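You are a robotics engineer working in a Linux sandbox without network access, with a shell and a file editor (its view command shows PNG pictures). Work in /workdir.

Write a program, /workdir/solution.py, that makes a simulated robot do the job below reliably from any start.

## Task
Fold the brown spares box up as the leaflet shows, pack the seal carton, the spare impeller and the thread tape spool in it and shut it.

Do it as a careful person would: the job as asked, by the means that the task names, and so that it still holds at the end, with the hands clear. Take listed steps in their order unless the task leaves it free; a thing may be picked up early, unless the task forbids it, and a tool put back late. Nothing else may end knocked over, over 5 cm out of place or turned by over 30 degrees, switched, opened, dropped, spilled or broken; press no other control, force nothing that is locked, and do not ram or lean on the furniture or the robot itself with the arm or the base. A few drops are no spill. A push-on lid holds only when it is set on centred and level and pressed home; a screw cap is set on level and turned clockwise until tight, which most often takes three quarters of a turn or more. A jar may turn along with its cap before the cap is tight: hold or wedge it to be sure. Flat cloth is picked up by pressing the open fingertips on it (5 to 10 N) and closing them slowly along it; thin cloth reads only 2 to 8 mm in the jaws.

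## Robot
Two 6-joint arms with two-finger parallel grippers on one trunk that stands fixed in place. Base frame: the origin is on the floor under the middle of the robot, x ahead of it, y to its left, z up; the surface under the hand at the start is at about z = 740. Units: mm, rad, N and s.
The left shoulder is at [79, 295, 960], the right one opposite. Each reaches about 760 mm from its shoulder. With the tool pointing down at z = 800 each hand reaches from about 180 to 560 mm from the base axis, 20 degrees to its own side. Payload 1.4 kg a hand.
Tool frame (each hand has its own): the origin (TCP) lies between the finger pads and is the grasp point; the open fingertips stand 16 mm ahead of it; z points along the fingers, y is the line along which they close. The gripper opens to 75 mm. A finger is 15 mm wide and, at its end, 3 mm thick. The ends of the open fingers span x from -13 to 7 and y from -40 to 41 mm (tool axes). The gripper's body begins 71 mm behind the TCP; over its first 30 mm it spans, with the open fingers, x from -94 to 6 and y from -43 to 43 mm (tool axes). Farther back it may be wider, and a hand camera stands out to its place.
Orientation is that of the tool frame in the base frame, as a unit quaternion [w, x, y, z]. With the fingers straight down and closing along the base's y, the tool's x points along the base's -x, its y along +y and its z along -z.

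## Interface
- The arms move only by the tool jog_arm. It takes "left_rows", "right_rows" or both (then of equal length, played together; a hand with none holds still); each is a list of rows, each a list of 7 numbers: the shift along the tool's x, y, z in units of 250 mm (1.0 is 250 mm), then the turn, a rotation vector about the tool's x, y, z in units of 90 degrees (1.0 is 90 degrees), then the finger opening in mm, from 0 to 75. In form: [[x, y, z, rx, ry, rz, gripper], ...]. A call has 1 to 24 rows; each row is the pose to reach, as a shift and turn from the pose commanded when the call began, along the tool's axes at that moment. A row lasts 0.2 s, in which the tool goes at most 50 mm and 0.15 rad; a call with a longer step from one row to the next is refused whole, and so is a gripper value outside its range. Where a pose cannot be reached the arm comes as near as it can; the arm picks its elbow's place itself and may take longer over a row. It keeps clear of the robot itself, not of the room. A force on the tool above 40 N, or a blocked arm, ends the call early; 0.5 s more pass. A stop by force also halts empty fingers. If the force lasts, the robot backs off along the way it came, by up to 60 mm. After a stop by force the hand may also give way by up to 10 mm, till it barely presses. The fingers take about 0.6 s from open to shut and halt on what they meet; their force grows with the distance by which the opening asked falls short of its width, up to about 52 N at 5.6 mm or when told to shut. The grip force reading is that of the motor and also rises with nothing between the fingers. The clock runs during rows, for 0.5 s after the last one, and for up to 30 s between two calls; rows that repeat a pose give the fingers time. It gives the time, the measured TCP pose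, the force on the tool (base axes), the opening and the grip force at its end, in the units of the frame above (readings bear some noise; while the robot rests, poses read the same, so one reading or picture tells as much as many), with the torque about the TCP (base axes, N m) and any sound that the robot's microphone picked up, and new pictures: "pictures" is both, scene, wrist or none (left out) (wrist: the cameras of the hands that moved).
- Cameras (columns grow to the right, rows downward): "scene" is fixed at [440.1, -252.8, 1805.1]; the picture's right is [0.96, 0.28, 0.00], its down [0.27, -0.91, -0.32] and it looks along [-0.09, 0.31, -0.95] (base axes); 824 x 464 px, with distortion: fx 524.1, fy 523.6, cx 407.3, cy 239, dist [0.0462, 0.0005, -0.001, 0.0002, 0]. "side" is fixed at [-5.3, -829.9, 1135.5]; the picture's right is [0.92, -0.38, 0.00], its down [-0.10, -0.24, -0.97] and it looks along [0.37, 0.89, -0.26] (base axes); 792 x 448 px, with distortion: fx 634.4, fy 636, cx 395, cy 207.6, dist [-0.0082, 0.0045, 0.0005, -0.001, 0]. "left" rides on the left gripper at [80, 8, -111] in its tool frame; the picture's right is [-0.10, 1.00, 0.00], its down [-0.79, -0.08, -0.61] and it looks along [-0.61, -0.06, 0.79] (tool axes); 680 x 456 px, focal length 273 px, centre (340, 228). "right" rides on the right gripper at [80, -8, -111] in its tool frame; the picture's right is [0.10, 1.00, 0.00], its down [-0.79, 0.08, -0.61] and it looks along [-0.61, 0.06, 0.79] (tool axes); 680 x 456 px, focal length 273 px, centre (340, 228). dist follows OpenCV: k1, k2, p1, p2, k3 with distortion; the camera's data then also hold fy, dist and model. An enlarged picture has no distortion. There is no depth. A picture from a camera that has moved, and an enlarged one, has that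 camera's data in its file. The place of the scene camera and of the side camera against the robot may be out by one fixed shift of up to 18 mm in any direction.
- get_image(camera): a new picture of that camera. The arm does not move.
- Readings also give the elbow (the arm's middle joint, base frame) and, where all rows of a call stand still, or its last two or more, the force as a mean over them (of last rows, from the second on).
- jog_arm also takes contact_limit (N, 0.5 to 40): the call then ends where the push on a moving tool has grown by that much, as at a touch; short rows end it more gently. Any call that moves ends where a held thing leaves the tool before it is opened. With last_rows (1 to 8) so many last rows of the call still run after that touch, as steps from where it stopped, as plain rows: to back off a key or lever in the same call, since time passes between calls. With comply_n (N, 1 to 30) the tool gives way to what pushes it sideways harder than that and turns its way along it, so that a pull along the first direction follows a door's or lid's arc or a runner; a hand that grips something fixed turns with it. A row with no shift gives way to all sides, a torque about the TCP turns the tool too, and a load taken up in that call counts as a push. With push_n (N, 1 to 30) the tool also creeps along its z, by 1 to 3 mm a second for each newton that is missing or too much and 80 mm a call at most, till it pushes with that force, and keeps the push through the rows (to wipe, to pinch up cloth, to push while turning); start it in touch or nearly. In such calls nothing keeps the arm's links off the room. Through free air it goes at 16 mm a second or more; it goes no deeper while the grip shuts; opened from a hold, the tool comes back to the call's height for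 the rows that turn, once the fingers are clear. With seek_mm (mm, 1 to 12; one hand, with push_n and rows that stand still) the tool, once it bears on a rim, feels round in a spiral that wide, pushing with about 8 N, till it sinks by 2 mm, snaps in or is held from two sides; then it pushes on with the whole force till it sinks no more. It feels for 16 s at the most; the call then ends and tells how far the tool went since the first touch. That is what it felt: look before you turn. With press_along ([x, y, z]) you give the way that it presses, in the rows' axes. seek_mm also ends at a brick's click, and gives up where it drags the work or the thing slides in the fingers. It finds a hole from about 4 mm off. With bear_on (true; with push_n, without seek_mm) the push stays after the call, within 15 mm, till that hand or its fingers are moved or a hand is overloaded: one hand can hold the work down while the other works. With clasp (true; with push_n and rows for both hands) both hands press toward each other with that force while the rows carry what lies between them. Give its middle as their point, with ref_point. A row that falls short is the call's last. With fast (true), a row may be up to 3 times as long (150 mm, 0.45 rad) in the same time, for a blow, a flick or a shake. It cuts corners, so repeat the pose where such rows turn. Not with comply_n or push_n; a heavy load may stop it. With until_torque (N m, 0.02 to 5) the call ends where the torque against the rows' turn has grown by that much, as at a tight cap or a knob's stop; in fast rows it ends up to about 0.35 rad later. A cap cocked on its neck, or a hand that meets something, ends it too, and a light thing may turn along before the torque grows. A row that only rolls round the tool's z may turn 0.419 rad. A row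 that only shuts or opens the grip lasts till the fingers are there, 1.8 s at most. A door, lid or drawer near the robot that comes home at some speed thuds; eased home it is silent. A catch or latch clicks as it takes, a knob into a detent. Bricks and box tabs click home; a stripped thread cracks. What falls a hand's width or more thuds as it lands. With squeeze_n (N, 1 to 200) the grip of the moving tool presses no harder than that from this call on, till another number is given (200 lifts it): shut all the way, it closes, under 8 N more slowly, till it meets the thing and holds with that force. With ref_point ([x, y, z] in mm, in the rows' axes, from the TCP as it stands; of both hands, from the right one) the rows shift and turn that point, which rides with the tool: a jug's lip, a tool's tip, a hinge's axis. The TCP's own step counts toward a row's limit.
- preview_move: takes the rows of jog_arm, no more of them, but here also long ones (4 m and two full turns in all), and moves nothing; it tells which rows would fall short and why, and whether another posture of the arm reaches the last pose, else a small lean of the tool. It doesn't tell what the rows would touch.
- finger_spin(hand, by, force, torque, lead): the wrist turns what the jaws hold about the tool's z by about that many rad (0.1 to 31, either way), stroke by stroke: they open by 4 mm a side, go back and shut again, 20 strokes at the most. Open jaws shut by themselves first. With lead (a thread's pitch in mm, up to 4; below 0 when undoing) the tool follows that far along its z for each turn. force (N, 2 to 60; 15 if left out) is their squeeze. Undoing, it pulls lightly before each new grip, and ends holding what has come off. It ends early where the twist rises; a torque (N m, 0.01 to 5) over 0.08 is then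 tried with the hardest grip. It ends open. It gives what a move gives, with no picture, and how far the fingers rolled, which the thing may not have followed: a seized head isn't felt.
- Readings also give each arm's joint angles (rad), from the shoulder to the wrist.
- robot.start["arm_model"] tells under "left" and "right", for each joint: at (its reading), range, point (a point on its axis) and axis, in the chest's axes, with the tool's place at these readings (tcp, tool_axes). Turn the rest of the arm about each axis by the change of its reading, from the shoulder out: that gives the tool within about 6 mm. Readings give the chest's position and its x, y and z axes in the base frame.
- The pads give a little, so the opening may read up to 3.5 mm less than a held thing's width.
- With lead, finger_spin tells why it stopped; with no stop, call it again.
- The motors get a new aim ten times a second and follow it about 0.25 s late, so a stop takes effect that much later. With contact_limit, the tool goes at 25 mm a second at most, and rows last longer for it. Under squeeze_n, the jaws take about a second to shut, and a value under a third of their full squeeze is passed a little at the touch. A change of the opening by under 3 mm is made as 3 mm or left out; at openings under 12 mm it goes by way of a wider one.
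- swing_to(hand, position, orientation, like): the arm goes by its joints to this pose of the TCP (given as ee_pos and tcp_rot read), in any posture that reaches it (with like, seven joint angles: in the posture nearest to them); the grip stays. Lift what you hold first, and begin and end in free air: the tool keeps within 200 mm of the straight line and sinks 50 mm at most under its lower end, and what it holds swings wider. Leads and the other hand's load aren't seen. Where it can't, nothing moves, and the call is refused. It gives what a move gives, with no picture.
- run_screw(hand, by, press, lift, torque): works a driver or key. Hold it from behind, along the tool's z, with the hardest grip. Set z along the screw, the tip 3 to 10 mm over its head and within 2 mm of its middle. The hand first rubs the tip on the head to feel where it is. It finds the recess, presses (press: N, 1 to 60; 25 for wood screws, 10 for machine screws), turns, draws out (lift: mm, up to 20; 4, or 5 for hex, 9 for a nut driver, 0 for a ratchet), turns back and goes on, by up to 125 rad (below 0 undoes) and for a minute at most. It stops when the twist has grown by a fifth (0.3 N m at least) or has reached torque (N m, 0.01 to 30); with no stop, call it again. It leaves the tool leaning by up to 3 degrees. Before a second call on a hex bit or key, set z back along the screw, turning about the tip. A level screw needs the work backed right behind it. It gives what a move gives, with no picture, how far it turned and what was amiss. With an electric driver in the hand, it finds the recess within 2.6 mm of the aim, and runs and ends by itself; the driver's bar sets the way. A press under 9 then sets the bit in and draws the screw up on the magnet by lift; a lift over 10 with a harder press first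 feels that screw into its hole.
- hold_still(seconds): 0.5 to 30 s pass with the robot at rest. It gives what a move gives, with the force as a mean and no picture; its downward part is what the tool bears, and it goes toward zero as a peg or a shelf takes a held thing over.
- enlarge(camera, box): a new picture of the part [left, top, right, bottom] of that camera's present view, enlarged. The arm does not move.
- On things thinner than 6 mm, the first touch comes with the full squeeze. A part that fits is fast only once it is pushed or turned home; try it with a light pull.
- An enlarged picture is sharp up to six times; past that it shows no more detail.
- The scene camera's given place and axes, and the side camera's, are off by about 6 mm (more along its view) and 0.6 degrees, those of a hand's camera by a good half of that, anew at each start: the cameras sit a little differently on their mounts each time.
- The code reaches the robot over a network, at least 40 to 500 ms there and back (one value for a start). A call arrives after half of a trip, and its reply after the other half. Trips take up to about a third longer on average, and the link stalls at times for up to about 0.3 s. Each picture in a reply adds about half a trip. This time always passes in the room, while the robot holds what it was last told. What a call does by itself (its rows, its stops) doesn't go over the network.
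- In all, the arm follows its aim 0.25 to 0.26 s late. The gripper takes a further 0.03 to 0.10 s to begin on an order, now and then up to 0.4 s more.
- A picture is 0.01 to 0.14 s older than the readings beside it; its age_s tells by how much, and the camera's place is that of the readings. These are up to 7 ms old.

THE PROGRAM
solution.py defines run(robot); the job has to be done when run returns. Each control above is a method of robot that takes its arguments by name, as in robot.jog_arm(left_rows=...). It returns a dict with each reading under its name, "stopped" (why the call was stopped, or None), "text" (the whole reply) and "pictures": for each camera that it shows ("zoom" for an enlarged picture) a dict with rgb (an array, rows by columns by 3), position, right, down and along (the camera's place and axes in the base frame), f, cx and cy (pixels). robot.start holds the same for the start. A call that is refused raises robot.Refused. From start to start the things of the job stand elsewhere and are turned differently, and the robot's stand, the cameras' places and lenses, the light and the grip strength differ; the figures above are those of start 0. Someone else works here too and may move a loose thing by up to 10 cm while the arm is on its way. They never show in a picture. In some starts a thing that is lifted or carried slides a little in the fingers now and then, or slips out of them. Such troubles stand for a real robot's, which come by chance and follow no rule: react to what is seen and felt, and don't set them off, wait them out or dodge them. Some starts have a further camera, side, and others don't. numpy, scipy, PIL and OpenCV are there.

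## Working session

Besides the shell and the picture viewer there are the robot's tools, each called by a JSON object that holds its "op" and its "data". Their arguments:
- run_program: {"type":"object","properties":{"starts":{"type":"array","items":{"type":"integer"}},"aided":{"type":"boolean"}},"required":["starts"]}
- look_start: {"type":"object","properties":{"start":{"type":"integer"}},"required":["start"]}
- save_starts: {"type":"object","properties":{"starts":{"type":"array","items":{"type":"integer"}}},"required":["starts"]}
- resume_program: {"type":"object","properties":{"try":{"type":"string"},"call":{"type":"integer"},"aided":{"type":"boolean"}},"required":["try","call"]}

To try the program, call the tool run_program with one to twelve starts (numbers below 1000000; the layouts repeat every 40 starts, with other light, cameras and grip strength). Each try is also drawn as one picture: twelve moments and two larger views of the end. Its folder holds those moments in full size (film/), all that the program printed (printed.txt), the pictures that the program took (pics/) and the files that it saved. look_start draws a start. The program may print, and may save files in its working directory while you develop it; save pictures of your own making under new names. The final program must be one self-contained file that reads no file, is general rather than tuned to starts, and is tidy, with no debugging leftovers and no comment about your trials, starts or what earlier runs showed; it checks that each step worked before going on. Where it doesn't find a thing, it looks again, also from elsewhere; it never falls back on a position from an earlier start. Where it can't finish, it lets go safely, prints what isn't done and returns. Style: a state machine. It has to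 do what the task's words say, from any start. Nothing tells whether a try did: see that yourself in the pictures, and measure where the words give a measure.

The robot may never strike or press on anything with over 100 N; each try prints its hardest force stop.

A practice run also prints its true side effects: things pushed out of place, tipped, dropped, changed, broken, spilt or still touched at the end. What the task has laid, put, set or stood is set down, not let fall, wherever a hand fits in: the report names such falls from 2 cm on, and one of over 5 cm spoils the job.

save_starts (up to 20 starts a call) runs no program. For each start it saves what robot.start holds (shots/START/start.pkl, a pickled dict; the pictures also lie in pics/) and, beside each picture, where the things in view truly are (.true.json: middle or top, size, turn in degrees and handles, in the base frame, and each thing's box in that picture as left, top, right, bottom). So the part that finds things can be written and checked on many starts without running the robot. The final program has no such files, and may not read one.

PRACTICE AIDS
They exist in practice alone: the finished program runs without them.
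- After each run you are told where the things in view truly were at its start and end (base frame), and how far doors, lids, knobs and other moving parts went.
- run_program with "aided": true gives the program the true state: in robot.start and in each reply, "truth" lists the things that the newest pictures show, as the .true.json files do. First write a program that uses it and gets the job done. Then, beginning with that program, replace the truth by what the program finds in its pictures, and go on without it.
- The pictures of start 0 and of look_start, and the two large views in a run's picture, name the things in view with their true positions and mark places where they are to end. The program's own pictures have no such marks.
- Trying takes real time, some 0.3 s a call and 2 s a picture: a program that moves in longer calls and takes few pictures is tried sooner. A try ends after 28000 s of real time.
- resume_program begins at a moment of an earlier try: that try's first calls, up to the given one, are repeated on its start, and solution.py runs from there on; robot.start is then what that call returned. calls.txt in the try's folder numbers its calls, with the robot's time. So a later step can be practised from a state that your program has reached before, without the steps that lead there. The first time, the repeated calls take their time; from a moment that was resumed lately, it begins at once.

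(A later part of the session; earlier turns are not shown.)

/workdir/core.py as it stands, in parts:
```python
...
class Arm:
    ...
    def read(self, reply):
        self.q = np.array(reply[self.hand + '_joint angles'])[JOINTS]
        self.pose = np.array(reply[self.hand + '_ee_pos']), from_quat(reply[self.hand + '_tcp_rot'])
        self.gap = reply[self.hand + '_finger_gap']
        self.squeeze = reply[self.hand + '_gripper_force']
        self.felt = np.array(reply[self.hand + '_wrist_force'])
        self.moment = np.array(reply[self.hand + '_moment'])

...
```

{"op": "run_program", "data": {"starts": [19,21,22,23,24,26,27,28,29,30], "aided": true}}

```text
start 19: the program ran to its end; ended at 567 s after 261 calls; force stops 0; side effects: none; picture: runs/098_start19/film.png
truly, at the start (base frame, mm): brown spares box middle [459.0, 92.0, 741.0], turned 2.0 degrees; seal carton middle [427.0, -164.0, 752.0], turned -15.0 degrees; brown spares box inside top [459.0, 94.0, 743.0], turned 2.0 degrees; spare impeller middle [626.0, -105.0, 751.0], turned -11.0 degrees; thread tape spool middle [395.0, -289.0, 749.0], turned 159.0 degrees; brown spares box left side middle [345.0, 89.0, 741.0], turned to -0.0 degrees (shut 90.0, open 0.0); brown spares box left front ear middle [348.0, -4.0, 741.0], turned to -0.0 degrees (shut 90.0, open 0.0); brown spares box left back ear middle [343.0, 182.0, 741.0], turned to 0.0 degrees (shut 90.0, open 0.0); brown spares box front wall middle [462.0, -2.0, 741.0], turned to -0.0 degrees (shut 90.0, open 0.0); brown spares box inner wall middle [463.0, -64.0, 741.0], turned to -0.0 degrees (shut 90.0, open 0.0); brown spares box wall top middle [462.0, -33.0, 741.0], turned to -0.0 degrees (shut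 90.0, open 0.0); brown spares box back wall middle [457.0, 186.0, 741.0], turned to -0.0 degrees (shut 90.0, open 0.0); brown spares box left lid wing middle [352.0, 275.0, 741.0], turned to 0.0 degrees (shut 90.0, open 0.0); brown spares box lid middle [454.0, 275.0, 741.0], turned to -0.0 degrees (shut 90.0, open 0.0); brown spares box right side middle [573.0, 95.0, 741.0], turned to -0.0 degrees (shut 90.0, open 0.0); brown spares box right front ear middle [576.0, 2.0, 741.0], turned to -0.0 degrees (shut 90.0, open 0.0)
truly, at the end (base frame, mm): brown spares box middle [405.0, 105.0, 742.0], turned -29.0 degrees; seal carton middle [427.0, -164.0, 752.0], turned -15.0 degrees; brown spares box inside top [406.0, 107.0, 743.0], turned -29.0 degrees; spare impeller middle [626.0, -105.0, 751.0], turned -11.0 degrees; thread tape spool middle [395.0, -289.0, 749.0], turned 159.0 degrees; brown spares box left lid wing middle [406.0, 318.0, 742.0], turned to 0.5 degrees (shut 90.0, open 0.0); brown spares box left back ear middle [385.0, 190.0, 771.0], turned to 88.1 degrees (shut 90.0, open 0.0); brown spares box left side middle [328.0, 148.0, 769.0], turned to 86.1 degrees (shut 90.0, open 0.0); brown spares box lid flap middle [535.0, 340.0, 742.0], turned to 0.0 degrees (shut 90.0, open 0.0); brown spares box lid middle [494.0, 266.0, 742.0], turned to 0.1 degrees (shut 90.0, open 0.0); brown spares box back wall middle [451.0, 188.0, 742.0], turned to 0.1 degrees (shut 90.0, open 0.0); brown spares box left front ear middle [281.0, 68.0, 769.0], turned to -5.9 degrees (shut 90.0, open 0.0)
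truly, parts that move: brown spares box left side turns from 90 (shut) to 0 (open) degrees: -0 at the start, -0 to 144.2 on the way, 86.1 at the end; brown spares box left front ear turns from 90 (shut) to 0 (open) degrees: -0 at the start, -17.6 to -0 on the way, -5.9 at the end; brown spares box left back ear turns from 90 (shut) to 0 (open) degrees: 0 at the start, -17.9 to 148.1 on the way, 88.1 at the end; brown spares box front wall turns from 90 (shut) to 0 (open) degrees: -0 at the start, -0.6 to 0.4 on the way, -0.6 at the end; brown spares box inner wall turns from 90 (shut) to 0 (open) degrees: -0 at the start, -0.1 to 39.5 on the way, 15 at the end; brown spares box wall top turns from 90 (shut) to 0 (open) degrees: -0 at the start, -1.4 to 7.7 on the way, -1.4 at the end; brown spares box back wall turns from 90 (shut) to 0 (open) degrees: -0 at the start, -0.7 to 0.2 on the way, 0.1 at the end; brown spares box left lid wing turns from 90 (shut) to 0 (open) degrees: 0 at the start, 0 to 0.5 on the way, 0.5 at the end
Not done: turning the front ears in; rolling the front wall over the ears; folding the wings and the flap; rai

start 21: the program ran to its end; ended at 1614 s after 829 calls; force stops 0; side effects: none; picture: runs/098_start21/film.png
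truly, at the start (base frame, mm): brown spares box middle [356.0, 90.0, 741.0], turned -17.0 degrees; seal carton middle [531.0, -127.0, 752.0], turned 56.0 degrees; brown spares box inside top [357.0, 91.0, 743.0], turned -17.0 degrees; spare impeller middle [320.0, -154.0, 751.0], turned -41.0 degrees; thread tape spool middle [411.0, -160.0, 749.0], turned -79.0 degrees; brown spares box left side middle [247.0, 122.0, 741.0], turned to -0.0 degrees (shut 90.0, open 0.0); brown spares box back wall middle [383.0, 180.0, 741.0], turned to -0.0 degrees (shut 90.0, open 0.0); brown spares box left back ear middle [274.0, 211.0, 741.0], turned to 0.0 degrees (shut 90.0, open 0.0); brown spares box front wall middle [329.0, -1.0, 741.0], turned to -0.0 degrees (shut 90.0, open 0.0); brown spares box inner wall middle [312.0, -60.0, 741.0], turned to -0.0 degrees (shut 90.0, open 0.0); brown spares box left front ear middle [221.0, 33.0, 741.0], turned to -0.0 degrees (shut 90.0, open 0.0); brown spares box wall top middle [321.0, -30.0, 741.0], turned to -0.0 degrees (shut 90.0, open 0.0); brown spares box right side middle [466.0, 57.0, 741.0], turned to -0.0 degrees (shut 90.0, open 0.0); brown spares box lid middle [409.0, 265.0, 741.0], turned to -0.0 degrees (shut 90.0, open 0.0); brown spares box left lid wing middle [312.0, 297.0, 741.0], turned to 0.0 degrees (shut 90.0, open 0.0); brown spares box right front ear middle [439.0, -32.0, 741.0], turned to -0.0 degrees (shut 90.0, open 0.0)
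truly, at the end (base frame, mm): brown spares box inside top [425.0, 219.0, 743.0], turned 24.0 degrees; brown spares box left back ear middle [347.0, 253.0, 769.0], turned to 89.5 degrees (shut 90.0, open 0.0); brown spares box back wall middle [398.0, 280.0, 769.0], turned to 87.8 degrees (shut 90.0, open 0.0); brown spares box lid middle [423.0, 224.0, 794.0], turned to 94.7 degrees (shut 90.0, open 0.0); brown spares box left lid wing middle [348.0, 189.0, 773.0], turned to 89.4 degrees (shut 90.0, open 0.0); brown spares box left side middle [346.0, 183.0, 769.0], turned to 89.7 degrees (shut 90.0, open 0.0); brown spares box right side middle [505.0, 253.0, 769.0], turned to 89.7 degrees (shut 90.0, open 0.0); brown spares box wall top middle [451.0, 160.0, 797.0], turned to 79.6 degrees (shut 90.0, open 0.0); brown spares box lid flap middle [448.0, 167.0, 768.0], turned to 85.1 degrees (shut 90.0, open 0.0); brown spares box inner wall middle [450.0, 163.0, 771.0], turned to 99.5 degrees (shut 90.0, open 0.0); brown spares box front wall middle [452.0, 157.0, 769.0], turned to 89.6 degrees (shut 90.0, open 0.0)
truly, parts that move: brown spares box left side turns from 90 (shut) to 0 (open) degrees: -0 at the start, -0 to 148.1 on the way, 89.7 at the end; brown spares box back wall turns from 90 (shut) to 0 (open) degrees: -0 at the start, -1.3 to 90.4 on the way, 87.8 at the end; brown spares box left back ear turns from 90 (shut) to 0 (open) degrees: 0 at the start, -27.8 to 147.8 on the way, 89.5 at the end; brown spares box front wall turns from 90 (shut) to 0 (open) degrees: -0 at the start, -2.5 to 90.5 on the way, 89.6 at the end; brown spares box inner wall turns from 90 (shut) to 0 (open) degrees: -0 at the start, -0 to 109.6 on the way, 99.5 at the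 end; brown spares box left front ear turns from 90 (shut) to 0 (open) degrees: -0 at the start, -27.8 to 147.7 on the way, 89.6 at the end; brown spares box wall top turns from 90 (shut) to 0 (open) degrees: -0 at the start, -1.5 to 97.9 on the way, 79.6 at the end; brown spares box right side turns from 90 (shut) to 0 (open) degrees: -0 at the start, -0 to 146.3 on the way, 89.7 at the end
The box is folded, packed and shut.

start 22: the program ran to its end; ended at 2250 s after 1023 calls; force stops 0; side effects: none; picture: runs/098_start22/film.png
truly, at the start (base frame, mm): brown spares box middle [375.0, 21.0, 741.0], turned 53.0 degrees; seal carton middle [209.0, -237.0, 752.0], turned 107.0 degrees; brown spares box inside top [373.0, 22.0, 743.0], turned 53.0 degrees; spare impeller middle [352.0, -373.0, 751.0], turned -49.0 degrees; thread tape spool middle [541.0, -218.0, 749.0], turned 7.0 degrees; brown spares box left back ear middle [232.0, -16.0, 741.0], turned to 0.0 degrees (shut 90.0, open 0.0); brown spares box back wall middle [299.0, 77.0, 741.0], turned to -0.0 degrees (shut 90.0, open 0.0); brown spares box left side middle [306.0, -71.0, 741.0], turned to -0.0 degrees (shut 90.0, open 0.0); brown spares box left lid wing middle [164.0, 50.0, 741.0], turned to 0.0 degrees (shut 90.0, open 0.0); brown spares box lid middle [228.0, 130.0, 741.0], turned to -0.0 degrees (shut 90.0, open 0.0); brown spares box left front ear middle [381.0, -126.0, 741.0], turned to -0.0 degrees (shut 90.0, open 0.0); brown spares box front wall middle [450.0, -36.0, 741.0], turned to -0.0 degrees (shut 90.0, open 0.0); brown spares box right back ear middle [368.0, 167.0, 741.0], turned to 0.0 degrees (shut 90.0, open 0.0); brown spares box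 right side middle [443.0, 112.0, 741.0], turned to -0.0 degrees (shut 90.0, open 0.0); brown spares box right lid wing middle [286.0, 214.0, 741.0], turned to 0.0 degrees (shut 90.0, open 0.0); brown spares box wall top middle [475.0, -54.0, 741.0], turned to -0.0 degrees (shut 90.0, open 0.0)
truly, at the end (base frame, mm): brown spares box inside top [405.0, 196.0, 743.0], turned 19.0 degrees; brown spares box back wall middle [384.0, 258.0, 769.0], turned to 88.4 degrees (shut 90.0, open 0.0); brown spares box lid middle [403.0, 200.0, 793.0], turned to 94.6 degrees (shut 90.0, open 0.0); brown spares box left lid wing middle [326.0, 171.0, 773.0], turned to 88.1 degrees (shut 90.0, open 0.0); brown spares box left side middle [324.0, 166.0, 769.0], turned to 89.7 degrees (shut 90.0, open 0.0); brown spares box right side middle [487.0, 222.0, 769.0], turned to 89.7 degrees (shut 90.0, open 0.0); brown spares box wall top middle [426.0, 134.0, 797.0], turned to 80.7 degrees (shut 90.0, open 0.0); brown spares box lid flap middle [424.0, 142.0, 767.0], turned to 85.2 degrees (shut 90.0, open 0.0); brown spares box inner wall middle [425.0, 138.0, 770.0], turned to 98.4 degrees (shut 90.0, open 0.0); brown spares box front wall middle [427.0, 131.0, 769.0], turned to 89.6 degrees (shut 90.0, open 0.0)
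truly, parts that move: brown spares box left back ear turns from 90 (shut) to 0 (open) degrees: 0 at the start, -27.8 to 147.8 on the way, 89.5 at the end; brown spares box back wall turns from 90 (shut) to 0 (open) degrees: -0 at the start, -3.7 to 90.4 on the way, 88.4 at the end; brown spares box left side turns from 90 (shut) to 0 (open) degrees: -0 at the start, -0 to 148 on the way, 89.7 at the end; brown spares box left lid wing turns from 90 (shut) to 0 (open) degrees: 0 at the start, 0 to 148 on the way, 88.1 at the end; brown spares box lid turns from 90 (shut) to 0 (open) degrees: -0 at the start, -1.4 to 94.6 on the way, 94.6 at the end; brown spares box left front ear turns from 90 (shut) to 0 (open) degrees: -0 at the start, -27.8 to 148.3 on the way, 89.6 at the end; brown spares box front wall turns from 90 (shut) to 0 (open) degrees: -0 at the start, -2.6 to 109.2 on the way, 89.6 at the end; brown spares box right back ear turns from 90 (shut) to 0 (open) degrees: 0 at the start, -25.1 to 147.4 on the way, 89.5 at the end
While rolling the front wall over the ears: the box does not look as expected.
While rolling the front wall over the ears: a move was stopped: stopped in row 4 (right hand): the arm was blo
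While packing the parts: the spare impeller has been moved.
The box is folded, packed and shut.

start 23: the program ran to its end; ended at 2428 s after 1119 calls; force stops 0; side effects: none; picture: runs/098_start23/film.png
truly, at the start (base frame, mm): brown spares box middle [446.0, 151.0, 741.0], turned -26.0 degrees; seal carton middle [529.0, -100.0, 752.0], turned -119.0 degrees; brown spares box inside top [447.0, 153.0, 743.0], turned -26.0 degrees; spare impeller middle [600.0, 0.0, 751.0], turned -1.0 degrees; thread tape spool middle [344.0, -114.0, 749.0], turned 172.0 degrees; brown spares box left side middle [343.0, 201.0, 741.0], turned to -0.0 degrees (shut 90.0, open 0.0); brown spares box left front ear middle [303.0, 118.0, 741.0], turned to -0.0 degrees (shut 90.0, open 0.0); brown spares box left back ear middle [384.0, 284.0, 741.0], turned to 0.0 degrees (shut 90.0, open 0.0); brown spares box front wall middle [405.0, 66.0, 741.0], turned to -0.0 degrees (shut 90.0, open 0.0); brown spares box inner wall middle [378.0, 11.0, 741.0], turned to -0.0 degrees (shut 90.0, open 0.0); brown spares box back wall middle [487.0, 236.0, 741.0], turned to -0.0 degrees (shut 90.0, open 0.0); brown spares box wall top middle [392.0, 39.0, 741.0], turned to -0.0 degrees (shut 90.0, open 0.0); brown spares box left lid wing middle [435.0, 364.0, 741.0], turned to 0.0 degrees (shut 90.0, open 0.0); brown spares box lid middle [526.0, 316.0, 741.0], turned to -0.0 degrees (shut 90.0, open 0.0); brown spares box right side middle [549.0, 102.0, 741.0], turned to -0.0 degrees (shut 90.0, open 0.0); brown spares box right front ear middle [508.0, 18.0, 741.0], turned to -0.0 degrees (shut 90.0, open 0.0)
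truly, at the end (base frame, mm): brown spares box inside top [370.0, 182.0, 743.0], turned 21.0 degrees; brown spares box back wall middle [347.0, 243.0, 769.0], turned to 87.9 degrees (shut 90.0, open 0.0); brown spares box lid middle [368.0, 187.0, 793.0], turned to 95.2 degrees (shut 90.0, open 0.0); brown spares box right lid wing middle [446.0, 214.0, 773.0], turned to 88.8 degrees (shut 90.0, open 0.0); brown spares box left side middle [290.0, 149.0, 769.0], turned to 89.8 degrees (shut 90.0, open 0.0); brown spares box right side middle [451.0, 211.0, 769.0], turned to 89.8 degrees (shut 90.0, open 0.0); brown spares box wall top middle [393.0, 121.0, 797.0], turned to 80.0 degrees (shut 90.0, open 0.0); brown spares box lid flap middle [390.0, 128.0, 767.0], turned to 84.6 degrees (shut 90.0, open 0.0); brown spares box inner wall middle [392.0, 124.0, 771.0], turned to 99.2 degrees (shut 90.0, open 0.0); brown spares box front wall middle [394.0, 118.0, 769.0], turned to 89.6 degrees (shut 90.0, open 0.0)
truly, parts that move: brown spares box left side turns from 90 (shut) to 0 (open) degrees: -0 at the start, -0 to 146.4 on the way, 89.8 at the end; brown spares box left front ear turns from 90 (shut) to 0 (open) degrees: -0 at the start, -23.3 to 147.8 on the way, 89.6 at the end; brown spares box left back ear turns from 90 (shut) to 0 (open) degrees: 0 at the start, -23.6 to 147.5 on the way, 89.5 at the end; brown spares box front wall turns from 90 (shut) to 0 (open) degrees: -0 at the start, -0.4 to 90.4 on the way, 89.6 at the end; brown spares box inner wall turns from 90 (shut) to 0 (open) degrees: -0 at the start, -0.2 to 109.4 on the way, 99.2 at the end; brown spares box back wall turns from 90 (shut) to 0 (open) degrees: -0 at the start, -1.1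 to 90.4 on the way, 87.9 at the end; brown spares box wall top turns from 90 (shut) to 0 (open) degrees: -0 at the start, -1.3 to 97.2 on the way, 80 at the end; brown spares box left lid wing turns from 90 (shut) to 0 (open) degrees: 0 at the start, 0 to 143.8 on the way, 88.1 at the end
While standing the sides up: the edge of panel L does not come up.
While folding the wings and the flap: a move was stopped: out of reach.
The box is folded, packed and shut.

start 24: the program ran to its end; ended at 2087 s after 989 calls; force stops 0; side effects: none; picture: runs/098_start24/film.png
truly, at the start (base frame, mm): brown spares box middle [374.0, 235.0, 741.0], turned -156.0 degrees; seal carton middle [261.0, 5.0, 752.0], turned 48.0 degrees; brown spares box inside top [374.0, 233.0, 743.0], turned -156.0 degrees; spare impeller middle [258.0, -147.0, 751.0], turned -9.0 degrees; thread tape spool middle [493.0, -109.0, 749.0], turned 67.0 degrees; brown spares box right side middle [269.0, 189.0, 741.0], turned to -0.0 degrees (shut 90.0, open 0.0); brown spares box back wall middle [411.0, 148.0, 741.0], turned to -0.0 degrees (shut 90.0, open 0.0); brown spares box right back ear middle [306.0, 104.0, 741.0], turned to 0.0 degrees (shut 90.0, open 0.0); brown spares box right lid wing middle [354.0, 23.0, 741.0], turned to 0.0 degrees (shut 90.0, open 0.0); brown spares box front wall middle [336.0, 321.0, 741.0], turned to -0.0 degrees (shut 90.0, open 0.0); brown spares box right front ear middle [232.0, 274.0, 741.0], turned to -0.0 degrees (shut 90.0, open 0.0); brown spares box wall top middle [324.0, 349.0, 741.0], turned to -0.0 degrees (shut 90.0, open 0.0); brown spares box left side middle [478.0, 280.0, 741.0], turned to -0.0 degrees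 (shut 90.0, open 0.0); brown spares box lid middle [447.0, 67.0, 741.0], turned to -0.0 degrees (shut 90.0, open 0.0); brown spares box left back ear middle [515.0, 196.0, 741.0], turned to 0.0 degrees (shut 90.0, open 0.0); brown spares box inner wall middle [311.0, 377.0, 741.0], turned to -0.0 degrees (shut 90.0, open 0.0)
truly, at the end (base frame, mm): brown spares box middle [384.0, 247.0, 741.0], turned 30.0 degrees; brown spares box inside top [384.0, 249.0, 743.0], turned 30.0 degrees; brown spares box back wall middle [350.0, 306.0, 769.0], turned to 87.8 degrees (shut 90.0, open 0.0); brown spares box lid middle [381.0, 253.0, 794.0], turned to 94.3 degrees (shut 90.0, open 0.0); brown spares box left side middle [310.0, 204.0, 769.0], turned to 89.7 degrees (shut 90.0, open 0.0); brown spares box right side middle [459.0, 291.0, 769.0], turned to 89.7 degrees (shut 90.0, open 0.0); brown spares box wall top middle [417.0, 193.0, 797.0], turned to 80.1 degrees (shut 90.0, open 0.0); brown spares box lid flap middle [412.0, 200.0, 769.0], turned to 85.5 degrees (shut 90.0, open 0.0); brown spares box inner wall middle [415.0, 196.0, 771.0], turned to 99.1 degrees (shut 90.0, open 0.0); brown spares box front wall middle [418.0, 190.0, 769.0], turned to 89.6 degrees (shut 90.0, open 0.0)
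truly, parts that move: brown spares box right side turns from 90 (shut) to 0 (open) degrees: -0 at the start, -0 to 146.2 on the way, 89.7 at the end; brown spares box back wall turns from 90 (shut) to 0 (open) degrees: -0 at the start, -1.8 to 90.4 on the way, 87.8 at the end; brown spares box right back ear turns from 90 (shut) to 0 (open) degrees: 0 at the start, -23.1 to 147.8 on the way, 89.5 at the end; brown spares box right lid wing turns from 90 (shut) to 0 (open) degrees: 0 at the start, 0 to 154.2 on the way, 91.7 at the end; brown spares box front wall turns from 90 (shut) to 0 (open) degrees: -0 at the start, -2.5 to 90.4 on the way, 89.6 at the end; brown spares box right front ear turns from 90 (shut) to 0 (open) degrees: -0 at the start, -22.8 to 147.6 on the way, 89.6 at the end; brown spares box wall top turns from 90 (shut) to 0 (open) degrees: -0 at the start, -1.3 to 97.9 on the way, 80.1 at the end; brown spares box left side turns from 90 (shut) to 0 (open) degrees: -0 at the start, -0 to 148.6 on the way, 89.7 at the end
While standing the sides up: the left hand cannot reach [361. 221. 762.].
The box is folded, packed and shut.

start 26: the program ran to its end; ended at 1802 s after 848 calls; force stops 0; side effects: none; picture: runs/098_start26/film.png
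truly, at the start (base frame, mm): brown spares box middle [429.0, 34.0, 741.0], turned 32.0 degrees; seal carton middle [426.0, -248.0, 752.0], turned -145.0 degrees; brown spares box inside top [428.0, 35.0, 743.0], turned 32.0 degrees; spare impeller middle [584.0, -271.0, 751.0], turned -156.0 degrees; thread tape spool middle [306.0, -141.0, 749.0], turned 119.0 degrees; brown spares box left back ear middle [283.0, 52.0, 741.0], turned to 0.0 degrees (shut 90.0, open 0.0); brown spares box back wall middle [379.0, 114.0, 741.0], turned to -0.0 degrees (shut 90.0, open 0.0); brown spares box left lid wing middle [244.0, 138.0, 741.0], turned to 0.0 degrees (shut 90.0, open 0.0); brown spares box lid middle [332.0, 189.0, 741.0], turned to -0.0 degrees (shut 90.0, open 0.0); brown spares box left side middle [332.0, -27.0, 741.0], turned to -0.0 degrees (shut 90.0, open 0.0); brown spares box lid flap middle [288.0, 261.0, 741.0], turned to -0.0 degrees (shut 90.0, open 0.0); brown spares box right back ear middle [477.0, 172.0, 741.0], turned to 0.0 degrees (shut 90.0, open 0.0); brown spares box right lid wing middle [418.0, 246.0, 741.0], turned to 0.0 degrees (shut 90.0, open 0.0); brown spares box right side middle [526.0, 94.0, 741.0], turned to -0.0 degrees (shut 90.0, open 0.0); brown spares box left front ear middle [381.0, -105.0, 741.0], turned to -0.0 degrees (shut 90.0, open 0.0); brown spares box front wall middle [478.0, -47.0, 741.0], turned to -0.0 degrees (shut 90.0, open 0.0)
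truly, at the end (base frame, mm): brown spares box inside top [408.0, 146.0, 743.0], turned 11.0 degrees; brown spares box back wall middle [395.0, 211.0, 769.0], turned to 87.8 degrees (shut 90.0, open 0.0); brown spares box lid middle [407.0, 152.0, 794.0], turned to 94.5 degrees (shut 90.0, open 0.0); brown spares box left lid wing middle [326.0, 134.0, 773.0], turned to 88.6 degrees (shut 90.0, open 0.0); brown spares box left side middle [323.0, 129.0, 769.0], turned to 89.7 degrees (shut 90.0, open 0.0); brown spares box right side middle [493.0, 161.0, 769.0], turned to 89.7 degrees (shut 90.0, open 0.0); brown spares box wall top middle [420.0, 82.0, 797.0], turned to 80.1 degrees (shut 90.0, open 0.0); brown spares box lid flap middle [418.0, 91.0, 768.0], turned to 85.3 degrees (shut 90.0, open 0.0); brown spares box inner wall middle [419.0, 86.0, 771.0], turned to 99.0 degrees (shut 90.0, open 0.0)
truly, parts that move: brown spares box left back ear turns from 90 (shut) to 0 (open) degrees: 0 at the start, -25.3 to 147.5 on the way, 89.5 at the end; brown spares box back wall turns from 90 (shut) to 0 (open) degrees: -0 at the start, -3.3 to 90.4 on the way, 87.8 at the end; brown spares box left lid wing turns from 90 (shut) to 0 (open) degrees: 0 at the start, 0 to 148.8 on the way, 88.6 at the end; brown spares box lid turns from 90 (shut) to 0 (open) degrees: -0 at the start, -1.1 to 94.5 on the way, 94.5 at the end; brown spares box left side turns from 90 (shut) to 0 (open) degrees: -0 at the start, -0 to 146.9 on the way, 89.7 at the end; brown spares box lid flap turns from 90 (shut) to 0 (open) degrees: -0 at the start, -0 to 122.5 on the way, 85.3 at the end; brown spares box right back ear turns from 90 (shut) to 0 (open) degrees: 0 at the start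, -31.3 to 147.8 on the way, 89.5 at the end; brown spares box right lid wing turns from 90 (shut) to 0 (open) degrees: 0 at the start, 0 to 151.4 on the way, 90.2 at the end
The box is folded, packed and shut.

start 27: the program ran to its end; ended at 1676 s after 866 calls; force stops 0; side effects: none; picture: runs/098_start27/film.png
truly, at the start (base frame, mm): brown spares box middle [356.0, 301.0, 741.0], turned -19.0 degrees; seal carton middle [328.0, -12.0, 752.0], turned 31.0 degrees; brown spares box inside top [357.0, 302.0, 743.0], turned -19.0 degrees; spare impeller middle [425.0, -43.0, 751.0], turned -162.0 degrees; thread tape spool middle [535.0, 109.0, 749.0], turned 55.0 degrees; brown spares box left side middle [248.0, 338.0, 741.0], turned to -0.0 degrees (shut 90.0, open 0.0); brown spares box left front ear middle [218.0, 251.0, 741.0], turned to -0.0 degrees (shut 90.0, open 0.0); brown spares box front wall middle [325.0, 212.0, 741.0], turned to -0.0 degrees (shut 90.0, open 0.0); brown spares box wall top middle [315.0, 182.0, 741.0], turned to -0.0 degrees (shut 90.0, open 0.0); brown spares box inner wall middle [305.0, 154.0, 741.0], turned to -0.0 degrees (shut 90.0, open 0.0); brown spares box left back ear middle [279.0, 425.0, 741.0], turned to 0.0 degrees (shut 90.0, open 0.0); brown spares box back wall middle [387.0, 390.0, 741.0], turned to -0.0 degrees (shut 90.0, open 0.0); brown spares box right side middle [464.0, 263.0, 741.0], turned to -0.0 degrees (shut 90.0, open 0.0); brown spares box right front ear middle [434.0, 176.0, 741.0], turned to -0.0 degrees (shut 90.0, open 0.0); brown spares box right back ear middle [494.0, 351.0, 741.0], turned to 0.0 degrees (shut 90.0, open 0.0); brown spares box left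 lid wing middle [321.0, 510.0, 741.0], turned to 0.0 degrees (shut 90.0, open 0.0)
truly, at the end (base frame, mm): brown spares box inside top [436.0, 302.0, 743.0], turned 32.0 degrees; brown spares box back wall middle [402.0, 358.0, 769.0], turned to 87.8 degrees (shut 90.0, open 0.0); brown spares box lid middle [434.0, 307.0, 794.0], turned to 94.2 degrees (shut 90.0, open 0.0); brown spares box left lid wing middle [365.0, 261.0, 774.0], turned to 89.3 degrees (shut 90.0, open 0.0); brown spares box left side middle [364.0, 255.0, 769.0], turned to 89.7 degrees (shut 90.0, open 0.0); brown spares box wall top middle [471.0, 247.0, 797.0], turned to 80.0 degrees (shut 90.0, open 0.0); brown spares box right side middle [511.0, 346.0, 769.0], turned to 89.7 degrees (shut 90.0, open 0.0); brown spares box lid flap middle [466.0, 254.0, 769.0], turned to 85.6 degrees (shut 90.0, open 0.0); brown spares box inner wall middle [469.0, 250.0, 771.0], turned to 99.1 degrees (shut 90.0, open 0.0); brown spares box front wall middle [472.0, 244.0, 769.0], turned to 89.6 degrees (shut 90.0, open 0.0)
truly, parts that move: brown spares box left side turns from 90 (shut) to 0 (open) degrees: -0 at the start, -0 to 148.3 on the way, 89.7 at the end; brown spares box left front ear turns from 90 (shut) to 0 (open) degrees: -0 at the start, -27.8 to 147.4 on the way, 89.6 at the end; brown spares box front wall turns from 90 (shut) to 0 (open) degrees: -0 at the start, -1.2 to 90.5 on the way, 89.6 at the end; brown spares box wall top turns from 90 (shut) to 0 (open) degrees: -0 at the start, -2.4 to 97.4 on the way, 80 at the end; brown spares box inner wall turns from 90 (shut) to 0 (open) degrees: -0 at the start, -0 to 108.9 on the way, 99.1 at the end; brown spares box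 left back ear turns from 90 (shut) to 0 (open) degrees: 0 at the start, -27.9 to 147.9 on the way, 89.5 at the end; brown spares box back wall turns from 90 (shut) to 0 (open) degrees: -0 at the start, -3.1 to 90.4 on the way, 87.8 at the end; brown spares box right side turns from 90 (shut) to 0 (open) degrees: -0 at the start, -0 to 148.5 on the way, 89.7 at the end
While packing the parts: the seal carton has been moved.
The box is folded, packed and shut.

start 28: the program ran to its end; ended at 2040 s after 1053 calls; force stops 0; side effects: none; picture: runs/098_start28/film.png
truly, at the start (base frame, mm): brown spares box middle [459.0, 97.0, 741.0], turned -169.0 degrees; seal carton middle [373.0, -238.0, 752.0], turned -49.0 degrees; brown spares box inside top [460.0, 96.0, 743.0], turned -169.0 degrees; spare impeller middle [699.0, -93.0, 751.0], turned 86.0 degrees; thread tape spool middle [667.0, -221.0, 749.0], turned -90.0 degrees; brown spares box right side middle [347.0, 76.0, 741.0], turned to -0.0 degrees (shut 90.0, open 0.0); brown spares box right front ear middle [330.0, 167.0, 741.0], turned to -0.0 degrees (shut 90.0, open 0.0); brown spares box right back ear middle [365.0, -15.0, 741.0], turned to 0.0 degrees (shut 90.0, open 0.0); brown spares box right lid wing middle [393.0, -104.0, 741.0], turned to 0.0 degrees (shut 90.0, open 0.0); brown spares box front wall middle [442.0, 190.0, 741.0], turned to -0.0 degrees (shut 90.0, open 0.0); brown spares box back wall middle [477.0, 5.0, 741.0], turned to -0.0 degrees (shut 90.0, open 0.0); brown spares box wall top middle [436.0, 220.0, 741.0], turned to -0.0 degrees (shut 90.0, open 0.0); brown spares box inner wall middle [431.0, 250.0, 741.0], turned to -0.0 degrees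 (shut 90.0, open 0.0); brown spares box lid middle [493.0, -83.0, 741.0], turned to -0.0 degrees (shut 90.0, open 0.0); brown spares box lid flap middle [509.0, -166.0, 741.0], turned to -0.0 degrees (shut 90.0, open 0.0); brown spares box left side middle [572.0, 119.0, 741.0], turned to -0.0 degrees (shut 90.0, open 0.0)
truly, at the end (base frame, mm): 
truly, parts that move: brown spares box right side turns from 90 (shut) to 0 (open) degrees: -0 at the start, -0 to 146.8 on the way, 89.7 at the end; brown spares box right front ear turns from 90 (shut) to 0 (open) degrees: -0 at the start, -24.5 to 147.8 on the way, 89.6 at the end; brown spares box right back ear turns from 90 (shut) to 0 (open) degrees: 0 at the start, -24.8 to 147.6 on the way, 90 at the end; brown spares box right lid wing turns from 90 (shut) to 0 (open) degrees: 0 at the start, 0 to 150.4 on the way, 88.7 at the end; brown spares box front wall turns from 90 (shut) to 0 (open) degrees: -0 at the start, -2.3 to 90.5 on the way, 89.6 at the end; brown spares box back wall turns from 90 (shut) to 0 (open) degrees: -0 at the start, -3.9 to 90.4 on the way, 87.8 at the end; brown spares box wall top turns from 90 (shut) to 0 (open) degrees: -0 at the start, -1.4 to 97.6 on the way, 79.9 at the end; brown spares box inner wall turns from 90 (shut) to 0 (open) degrees: -0 at the start, -0 to 108.2 on the way, 99.2 at the end
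While standing the sides up: the edge of panel L does not come up.
The box is folded, packed and shut.

start 29: the program ran to its end; ended at 2031 s after 1030 calls; force stops 0; side effects: none; picture: runs/098_start29/film.png
truly, at the start (base frame, mm): brown spares box middle [522.0, 209.0, 741.0], turned -172.0 degrees; seal carton middle [505.0, -199.0, 752.0], turned -45.0 degrees; brown spares box inside top [522.0, 207.0, 743.0], turned -172.0 degrees; spare impeller middle [391.0, -98.0, 751.0], turned -19.0 degrees; thread tape spool middle [367.0, 20.0, 749.0], turned -147.0 degrees; brown spares box right side middle [409.0, 192.0, 741.0], turned to -0.0 degrees (shut 90.0, open 0.0); brown spares box right front ear middle [396.0, 284.0, 741.0], turned to -0.0 degrees (shut 90.0, open 0.0); brown spares box right lid wing middle [447.0, 10.0, 741.0], turned to 0.0 degrees (shut 90.0, open 0.0); brown spares box right back ear middle [422.0, 101.0, 741.0], turned to 0.0 degrees (shut 90.0, open 0.0); brown spares box front wall middle [508.0, 302.0, 741.0], turned to -0.0 degrees (shut 90.0, open 0.0); brown spares box wall top middle [504.0, 332.0, 741.0], turned to -0.0 degrees (shut 90.0, open 0.0); brown spares box back wall middle [535.0, 115.0, 741.0], turned to -0.0 degrees (shut 90.0, open 0.0); brown spares box lid flap middle [560.0, -56.0, 741.0], turned to -0.0 degrees (shut 90.0, open 0.0); brown spares box inner wall middle [499.0, 363.0, 741.0], turned to -0.0 degrees (shut 90.0, open 0.0); brown spares box lid middle [548.0, 27.0, 741.0], turned to -0.0 degrees (shut 90.0, open 0.0); brown spares box left side middle [635.0, 225.0, 741.0], turned to -0.0 degrees (shut 90.0, open 0.0)
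truly, at the end (base frame, mm): brown spares box middle [411.0, 236.0, 741.0], turned 31.0 degrees; brown spares box inside top [410.0, 238.0, 743.0], turned 31.0 degrees; brown spares box back wall middle [377.0, 295.0, 769.0], turned to 87.8 degrees (shut 90.0, open 0.0); brown spares box lid middle [408.0, 242.0, 794.0], turned to 94.7 degrees (shut 90.0, open 0.0); brown spares box left lid wing middle [338.0, 199.0, 773.0], turned to 88.5 degrees (shut 90.0, open 0.0); brown spares box left side middle [337.0, 192.0, 769.0], turned to 89.7 degrees (shut 90.0, open 0.0); brown spares box right side middle [486.0, 280.0, 769.0], turned to 89.7 degrees (shut 90.0, open 0.0); brown spares box wall top middle [443.0, 182.0, 797.0], turned to 79.2 degrees (shut 90.0, open 0.0); brown spares box lid flap middle [439.0, 189.0, 768.0], turned to 85.1 degrees (shut 90.0, open 0.0); brown spares box inner wall middle [442.0, 185.0, 771.0], turned to 99.9 degrees (shut 90.0, open 0.0); brown spares box front wall middle [445.0, 179.0, 769.0], turned to 89.6 degrees (shut 90.0, open 0.0)
truly, parts that move: brown spares box right side turns from 90 (shut) to 0 (open) degrees: -0 at the start, -0 to 144.6 on the way, 89.7 at the end; brown spares box right front ear turns from 90 (shut) to 0 (open) degrees: -0 at the start, -18.7 to 147.3 on the way, 89.6 at the end; brown spares box right lid wing turns from 90 (shut) to 0 (open) degrees: 0 at the start, 0 to 149.7 on the way, 89.1 at the end; brown spares box right back ear turns from 90 (shut) to 0 (open) degrees: 0 at the start, -19 to 147.5 on the way, 89.5 at the end; brown spares box front wall turns from 90 (shut) to 0 (open) degrees: -0 at the start, -1.3 to 90.6 on the way, 89.6 at the end; brown spares box wall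 top turns from 90 (shut) to 0 (open) degrees: -0 at the start, -1.9 to 97.9 on the way, 79.2 at the end; brown spares box back wall turns from 90 (shut) to 0 (open) degrees: -0 at the start, -2.8 to 90.4 on the way, 87.8 at the end; brown spares box lid flap turns from 90 (shut) to 0 (open) degrees: -0 at the start, -0 to 122.5 on the way, 85.1 at the end
The box is folded, packed and shut.

start 30: the program ran to its end; ended at 2220 s after 1074 calls; force stops 0; side effects: none; picture: runs/098_start30/film.png
truly, at the start (base frame, mm): brown spares box middle [515.0, 198.0, 741.0], turned -156.0 degrees; seal carton middle [398.0, -28.0, 752.0], turned 117.0 degrees; brown spares box inside top [516.0, 196.0, 743.0], turned -156.0 degrees; spare impeller middle [440.0, -151.0, 751.0], turned -142.0 degrees; thread tape spool middle [747.0, -68.0, 749.0], turned 166.0 degrees; brown spares box right front ear middle [374.0, 236.0, 741.0], turned to -0.0 degrees (shut 90.0, open 0.0); brown spares box right side middle [411.0, 151.0, 741.0], turned to -0.0 degrees (shut 90.0, open 0.0); brown spares box right lid wing middle [497.0, -14.0, 741.0], turned to 0.0 degrees (shut 90.0, open 0.0); brown spares box right back ear middle [449.0, 67.0, 741.0], turned to 0.0 degrees (shut 90.0, open 0.0); brown spares box front wall middle [477.0, 284.0, 741.0], turned to -0.0 degrees (shut 90.0, open 0.0); brown spares box wall top middle [465.0, 312.0, 741.0], turned to -0.0 degrees (shut 90.0, open 0.0); brown spares box inner wall middle [452.0, 340.0, 741.0], turned to -0.0 degrees (shut 90.0, open 0.0); brown spares box back wall middle [554.0, 111.0, 741.0], turned to -0.0 degrees (shut 90.0, open 0.0); brown spares box lid middle [590.0, 30.0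, 741.0], turned to -0.0 degrees (shut 90.0, open 0.0); brown spares box lid flap middle [624.0, -47.0, 741.0], turned to -0.0 degrees (shut 90.0, open 0.0); brown spares box left front ear middle [582.0, 329.0, 741.0], turned to -0.0 degrees (shut 90.0, open 0.0)
truly, at the end (base frame, mm): brown spares box middle [450.0, -21.0, 741.0], turned -29.0 degrees
truly, parts that move: brown spares box right front ear turns from 90 (shut) to 0 (open) degrees: -0 at the start, -27.8 to 147.9 on the way, 89.6 at the end; brown spares box right side turns from 90 (shut) to 0 (open) degrees: -0 at the start, -0 to 148 on the way, 89.7 at the end; brown spares box right lid wing turns from 90 (shut) to 0 (open) degrees: 0 at the start, 0 to 148.1 on the way, 88.1 at the end; brown spares box right back ear turns from 90 (shut) to 0 (open) degrees: 0 at the start, -27.8 to 147.6 on the way, 90 at the end; brown spares box front wall turns from 90 (shut) to 0 (open) degrees: -0 at the start, -0.7 to 90.5 on the way, 89.6 at the end; brown spares box wall top turns from 90 (shut) to 0 (open) degrees: -0 at the start, -1.5 to 98 on the way, 79.8 at the end; brown spares box inner wall turns from 90 (shut) to 0 (open) degrees: -0 at the start, -0 to 109.4 on the way, 99.3 at the end; brown spares box back wall turns from 90 (shut) to 0 (open) degrees: -0 at the start, -3.6 to 90.4 on the way, 87.8 at the end
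The box is folded, packed and shut.
```

```bash
cd /workdir; cat > summ.py <<'EOF'
import sys,glob,re
for d in sorted(glob.glob(f'/workdir/runs/{sys.argv[1]}_start*'),key=lambda d:int(d.split('start')[-1])):
    fn=d+'/log.txt' if glob.glob(d+'/log.txt') else d+'/printed.txt'
    L=open(fn).read().split('\n'); st=[l for l in L if l.startswith('== ')]
    from collections import Counter
    c=Counter(l.split()[1] for l in st)
    print(d.split('/')[-1], ' '.join(f'{k[:7]}{v}' for k,v in c.items()), st[-1].split()[3:5] if st else '')
    for i,l in enumerate(L):
        if l.startswith(('While','Not done','The box is','CRASH')): print('   ',i+1,l[:130].replace('While ',''))
EOF
python summ.py 098
```

```text
098_start19 SURVEY1 SIDES4 BACK_EA3 FRONT_E10 ['256', 't=553']
    63 Not done: turning the front ears in; rolling the front wall over the ears; folding the wings and the flap; raising the back wall; 
098_start21 SURVEY1 SIDES3 BACK_EA3 FRONT_E4 FRONT_W2 WINGS4 BACK_WA3 PACK4 SHUT2 ['827', 't=1607']
    164 The box is folded, packed and shut.
098_start22 SURVEY1 SIDES3 BACK_EA3 FRONT_E6 FRONT_W4 RECOVER3 WINGS4 BACK_WA3 PACK6 SHUT2 ['1021', 't=2242']
    73 rolling the front wall over the ears: the box does not look as expected.
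    87 rolling the front wall over the ears: a move was stopped: stopped in row 4 (right hand): the arm was blocked (hand on someth
    151 packing the parts: the spare impeller has been moved.
    204 The box is folded, packed and shut.
098_start23 SURVEY1 SIDES5 RECOVER2 BACK_EA3 FRONT_E4 FRONT_W2 WINGS5 BACK_WA3 PACK5 SHUT2 ['1117', 't=2418']
    16 standing the sides up: the edge of panel L does not come up.
    122 folding the wings and the flap: a move was stopped: out of reach.
    217 The box is folded, packed and shut.
098_start24 SURVEY1 SIDES5 RECOVER1 BACK_EA3 FRONT_E4 FRONT_W2 WINGS4 BACK_WA3 PACK5 SHUT2 ['987', 't=2079']
    15 standing the sides up: the left hand cannot reach [361. 221. 762.].
    194 The box is folded, packed and shut.
098_start26 SURVEY1 SIDES3 BACK_EA3 FRONT_E4 FRONT_W2 WINGS4 BACK_WA3 PACK4 SHUT2 ['846', 't=1794']
    163 The box is folded, packed and shut.
098_start27 SURVEY1 SIDES4 BACK_EA3 FRONT_E4 FRONT_W2 WINGS4 BACK_WA3 PACK5 RECOVER1 SHUT2 ['865', 't=1670']
    141 packing the parts: the seal carton has been moved.
    175 The box is folded, packed and shut.
098_start28 SURVEY1 SIDES5 RECOVER1 BACK_EA3 FRONT_E4 FRONT_W2 WINGS4 BACK_WA3 PACK6 SHUT2 ['1051', 't=2033']
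    28 standing the sides up: the edge of panel L does not come up.
    199 The box is folded, packed and shut.
098_start29 SURVEY1 SIDES4 BACK_EA3 FRONT_E4 FRONT_W2 WINGS4 BACK_WA3 PACK4 SHUT2 ['1028', 't=2023']
    191 The box is folded, packed and shut.
098_start30 SURVEY1 SIDES4 BACK_EA3 FRONT_E4 FRONT_W2 WINGS4 BACK_WA3 PACK8 SHUT2 ['1072', 't=2212']
    207 The box is folded, packed and shut.
```

```bash
cd /workdir; sed -n 28,64p runs/098_start19/log.txt | cut -c1-220; sed -n '/    def measure/,/    def turn_an_ear/p' job.py
```

```text
 seen {'R': '88+-1.2'} fit 0.99 {'R': 87.6, 'RB': -11.9, 'RF': -11.7} [386, 106] -38.0
== SIDES call 163 t=349 box (381,103,-40)
== BACK_EARS call 163 t=349 box (381,103,-40)
plan left ('LB', -1, 0) ('hold', -150, 0, 36)
 turned {'L': 87.0, 'LB': 148.1} [386, 107] -38.0 [-65.7  27.1  39.1] F[ 1.6 -0.6 -0.6] g2.2/52.8 hold 11.8
 seen {'LB': '88+-3.0', 'L': '87+-2.0'} fit 0.99 {'LB': 88.3} [386, 107] -38.0
== BACK_EARS call 188 t=407 box (381,104,-39)
plan left ('RB', 1, 0) ('hold', -150, 30, 0)
 turned {'L': 86.1, 'RB': 147.6} [385, 107] -38.0 [63.3 22.1 41.8] F[-2.9  0.4 -0.2] g2.0/52.5 hold 9.9
 seen {'RB': '88+-3.0', 'R': '88+-0.6'} fit 1.00 {'RB': 87.8} [385, 107] -38.0
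== BACK_EARS call 212 t=473 box (379,103,-39)
== FRONT_EARS call 212 t=473 box (379,103,-39)
slide left ('L', 1, 0) [400. 100.] -29.45
 seen {} fit 1.00 {} [406, 106] -29.0
plan left ('I', 1, 12, 0) None
pinched (1, 12) I -2.5 3 1.0 0.04 0.04 0.29 [52.9, 52.6, 52.4, 49.3, 49.3] {'T': 7.0, 'I': 39.5} [405, 104] -29.0
 seen {'I': '14+-2.5'} fit 1.00 {'T': -1.4, 'I': 15.0} [405, 105] -29.0
== FRONT_EARS call 248 t=553 box (397,101,-30)
plan left ('I', 1, 12, 0) None
== FRONT_EARS call 249 t=553 box (397,101,-30)
plan left ('I', 1, 12, 0) None
== FRONT_EARS call 250 t=553 box (397,101,-30)
plan left ('I', 1, 12, 0) None
== FRONT_EARS call 251 t=553 box (397,101,-30)
plan left ('I', 1, 12, 0) None
== FRONT_EARS call 252 t=553 box (397,101,-30)
plan left ('I', 1, 12, 0) None
== FRONT_EARS call 253 t=553 box (397,101,-30)
plan left ('I', 1, 12, 0) None
== FRONT_EARS call 254 t=553 box (397,101,-30)
plan left ('I', 1, 12, 0) None
== FRONT_EARS call 255 t=553 box (397,101,-30)
plan left ('I', 1, 12, 0) None
== FRONT_EARS call 256 t=553 box (397,101,-30)
plan left ('I', 1, 12, 0) None
Not done: turning the front ears in; rolling the front wall over the ears; folding the wings and the flap; raising the back wall; packing the parts; shutting the lid
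    def measure(self, hand, spread=8, otherwise=(), **expected):
        """Looks how far the creases stand after a step that may also have nudged the box."""
        self.belief.expect(spread, **expected)
        self.belief.box_nudged()
        found = self.check(hand, [{}, *otherwise])
        self.note(' seen', {n: f'{self.belief.angles()[n]:.0f}+-{self.belief.spread(n):.1f}' for n in expected}, f'fit {found:.2f}', truth=True)

    def pinch(self, hand, way):
        """Lifts the edge of a flat panel so that it stays off the bench."""
        rig, arm, width, tilt = self.rig, self.rig.arms[hand], way.width, -4
        gap = width + 7
        middle = width + 4.5 - gap / 2

        def tilting_moment():
            moment = arm.moment - np.cross(TIP * arm.pose[1][:, 2] / 1000, arm.felt)
            return -moment @ self.belief.box()[0] @ way.axis

        def rolled(tilt):
            pose = way.pose(middle - gap / 2, 3, tilt, -gap / 2)
            return self.leg(pose, force=-7 / max(np.hypot(*pose[1][:2, 2]), .44) * Z, point=-way.outer * gap / 2 * Y)

        self.approach(hand, way.pose(middle, 30, tilt), 75)
        rig.move(hand, self.leg(way.pose(middle, 8, tilt), grip=gap, rows=3), self.leg(way.pose(middle, -1.5, tilt), step=3))
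        rig.move(hand, self.leg(way.pose(middle, 1, tilt), force=-16 * Z))
        for count in range(16):     # until both fingertips bear
            outer_bears = tilting_moment() <= -.004 * gap
            if count and not outer_bears:
                break
            tilt += .5 if outer_bears else -2
            rig.move(hand, self.leg(way.pose(middle, 1, tilt), rows=2))
        moments = [tilting_moment()]  # dev
        tilt -= .5 * (tilting_moment() > .1)
        rig.move(hand, self.leg(way.pose(middle, 1, tilt), rows=2))
        moments += [tilting_moment()]  # dev
        rig.move(hand, dict(grip=width - 10, rows=8), squeeze_n=9 * arm.eased)      # less than makes the inner finger slide
        moments += [tilting_moment()]  # dev
        gap, middle = arm.gap, (self.local(rig.tip(hand)[0]) - way.origin) @ way.out - 2
        gaps, level = [gap], tilt  # dev
        for goal, step in ((6, 1.2), (20, 3), (32, 3), (Pinch.TILT, 4)):
            if arm.gap < width - 8:
                break
            rig.move(hand, *map(rolled, between(tilt, goal, step)))
            tilt = goal
            gaps.append(arm.gap)  # dev
        else:
            rig.dwell(6)
        self.note('pinched', way.label[1:3], way.name, level, count, round(arm.eased, 2), *moments, gaps, truth=True)
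        if tilt > 20:
            rig.move(hand, *map(rolled, between(tilt, 20, 5)))
        arm.grip = arm.gap
        rig.move(hand, dict(grip=75, force=0 * Z, rows=3), self.leg(way.pose(middle - gap / 2, 25, min(tilt, 15), -37)),
                 self.leg(way.pose(5, 45, 5, -37)), squeeze_n=200)
        likely = (18, 0) if tilt > 20 else (0, 18)
        self.measure(hand, 6, [{way.name: likely[1]}], **{way.name: likely[0]})

    def scoop(self, hand, way):
        """Gets the outer finger under a lifted edge and shuts the jaws; gives how far from the crease the tips are."""
        rig, tilt, angle = self.rig, way.SCOOP, self.belief.angles()[way.name]
        edge_x, edge_w = way.width * cos(angle), way.width * sin(angle)
        depth = min((edge_w - 5) / cos(tilt), 20)
        x, w, radius = edge_x + depth * sin(tilt), edge_w - depth * cos(tilt), way.width - depth

        def outer_tip(x, w, **options):
            return self.leg(way.pose(x, w, tilt, 16), **options)

        self.approach(hand, way.pose(x + 22, edge_w + 20, tilt, 16), 32)
        rig.move(hand, outer_tip(x + 10, w + 4, step=8), outer_tip(x + 6, w, step=4))
        rig.settle(hand, 1.5)
        rig.move(hand, outer_tip(x - 1, w, step=3))
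        rig.settle(hand)
        rig.move(hand, dict(grip=4, rows=4), dict(), squeeze_n=10)
        rig.move(hand, self.leg(way.polar(radius - 1, 90 + tilt), step=4), dict(grip=0), dict(rows=2), squeeze_n=200)
        return radius

    def swing(self, hand, way):
        """Takes a lifted panel by its faces and bends it so far that it stays nearly upright."""
        rig, radius = self.rig, self.scoop(hand, way)
        top = way.top if way.width - radius > 10 else 75       # a shallow hold only serves to raise the edge further
        angle, held = 90 + way.SCOOP, self.has_card(hand)
        if held:
            rig.move(hand, *[self.leg(way.polar(radius, a), force=-np.interp(a, [100, 130], [3, 6]) * Z)
                             for a in between(angle, top, 4)])
            rig.dwell(12 if top > 120 else 5)
            self.note(' held', way.width - radius, hand=hand, truth=True)
            angle = max(springs_back_to(top), angle)
            rig.move(hand, *[self.leg(way.polar(radius, a), force=0 * Z) for a in between(top, angle, 4)])
        rig.move(hand, dict(grip=24, rows=4), self.leg(way.polar(way.width + 15, angle)), self.leg(way.viewing(), grip=75))
        if held and way.name in 'LR' and top == way.FULL:      # the ears have rubbed on the walls beside them
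            self.belief.expect(4, **{way.name + ear: -11 for ear in 'FB'})
        self.measure(hand, 6, [{way.name: a} for a in (0, 20, 40, 62)], **{way.name: springs_back_to(top) if held else 20})
        return held and top == way.top

    def lift_edge(self, hand, way):
        for _ in range(6):
            if way.width * sin(self.belief.angles()[way.name]) > 12.5:
                return
            self.pinch(hand, way)
        raise Trouble(f'the edge of panel {way.name} does not come up')

    def stand(self, names):
        """Stands up whichever of these panels is handiest; the first side may only be raised enough to turn the box by."""
        angles, tops = self.belief.angles(), [Swing.FULL] + [Swing.PART] * (not self.planner.standing_sides())
        hand, way, _ = self.prepare([(Swing if angles[name] > 17 else Stand)(name, side, lean, top) for name in names
                                     for side in (1, -1) for lean in (-12, 0, 12, 25, 35)
                                     for top in ([Swing.FLAP] if name == 'flap' else tops)])
        for _ in range(3):
            self.lift_edge(hand, way)
            if self.swing(hand, way):
                return

    def lift_inner_wall(self):
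        hand, way, _ = self.prepare([Pinch('I', side, lean) for side in (1, -1) for lean in (-12, 0, 12, 25, 35)])
        self.lift_edge(hand, way)

    def turn_an_ear(self, names):
```

```bash
cd /workdir && ls runs/098_start28/film; cat > ends.py <<'EOF'
import sys,glob,cv2,numpy as np
ims=[]
for d in sorted(glob.glob(f'/workdir/runs/{sys.argv[1]}_start*'),key=lambda d:int(d.split('start')[-1])):
    im=cv2.imread(d+'/film.png'); h,w=im.shape[:2]
    im=im[int(h*float(sys.argv[2])) if len(sys.argv)>2 else 0:]
    im=cv2.resize(im,(780,int(780*im.shape[0]/im.shape[1])),interpolation=cv2.INTER_AREA); cv2.putText(im,d.split('_')[-1],(5,im.shape[0]-8),0,.7,(0,255,255),2); ims.append(im)
H=max(i.shape[0] for i in ims); ims=[np.vstack([i,np.zeros((H-i.shape[0],780,3),'u1')]) for i in ims]
ims+=[0*ims[0]]*(len(ims)%2)
cv2.imwrite('/workdir/m.png',np.vstack([np.hstack(ims[i:i+2]) for i in range(0,len(ims),2)]))
EOF
python -c "
import cv2; print(cv2.imread('/workdir/runs/098_start28/film.png').shape)"; python ends.py 098 .62
```

```text
00_0s.png
01_1009s.png
02_1277s.png
03_1549s.png
04_1645s.png
05_1766s.png
06_1858s.png
07_1949s.png
08_1987s.png
09_2003s.png
10_2009s.png
11_2040s.png
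(1000, 1280, 3)
```

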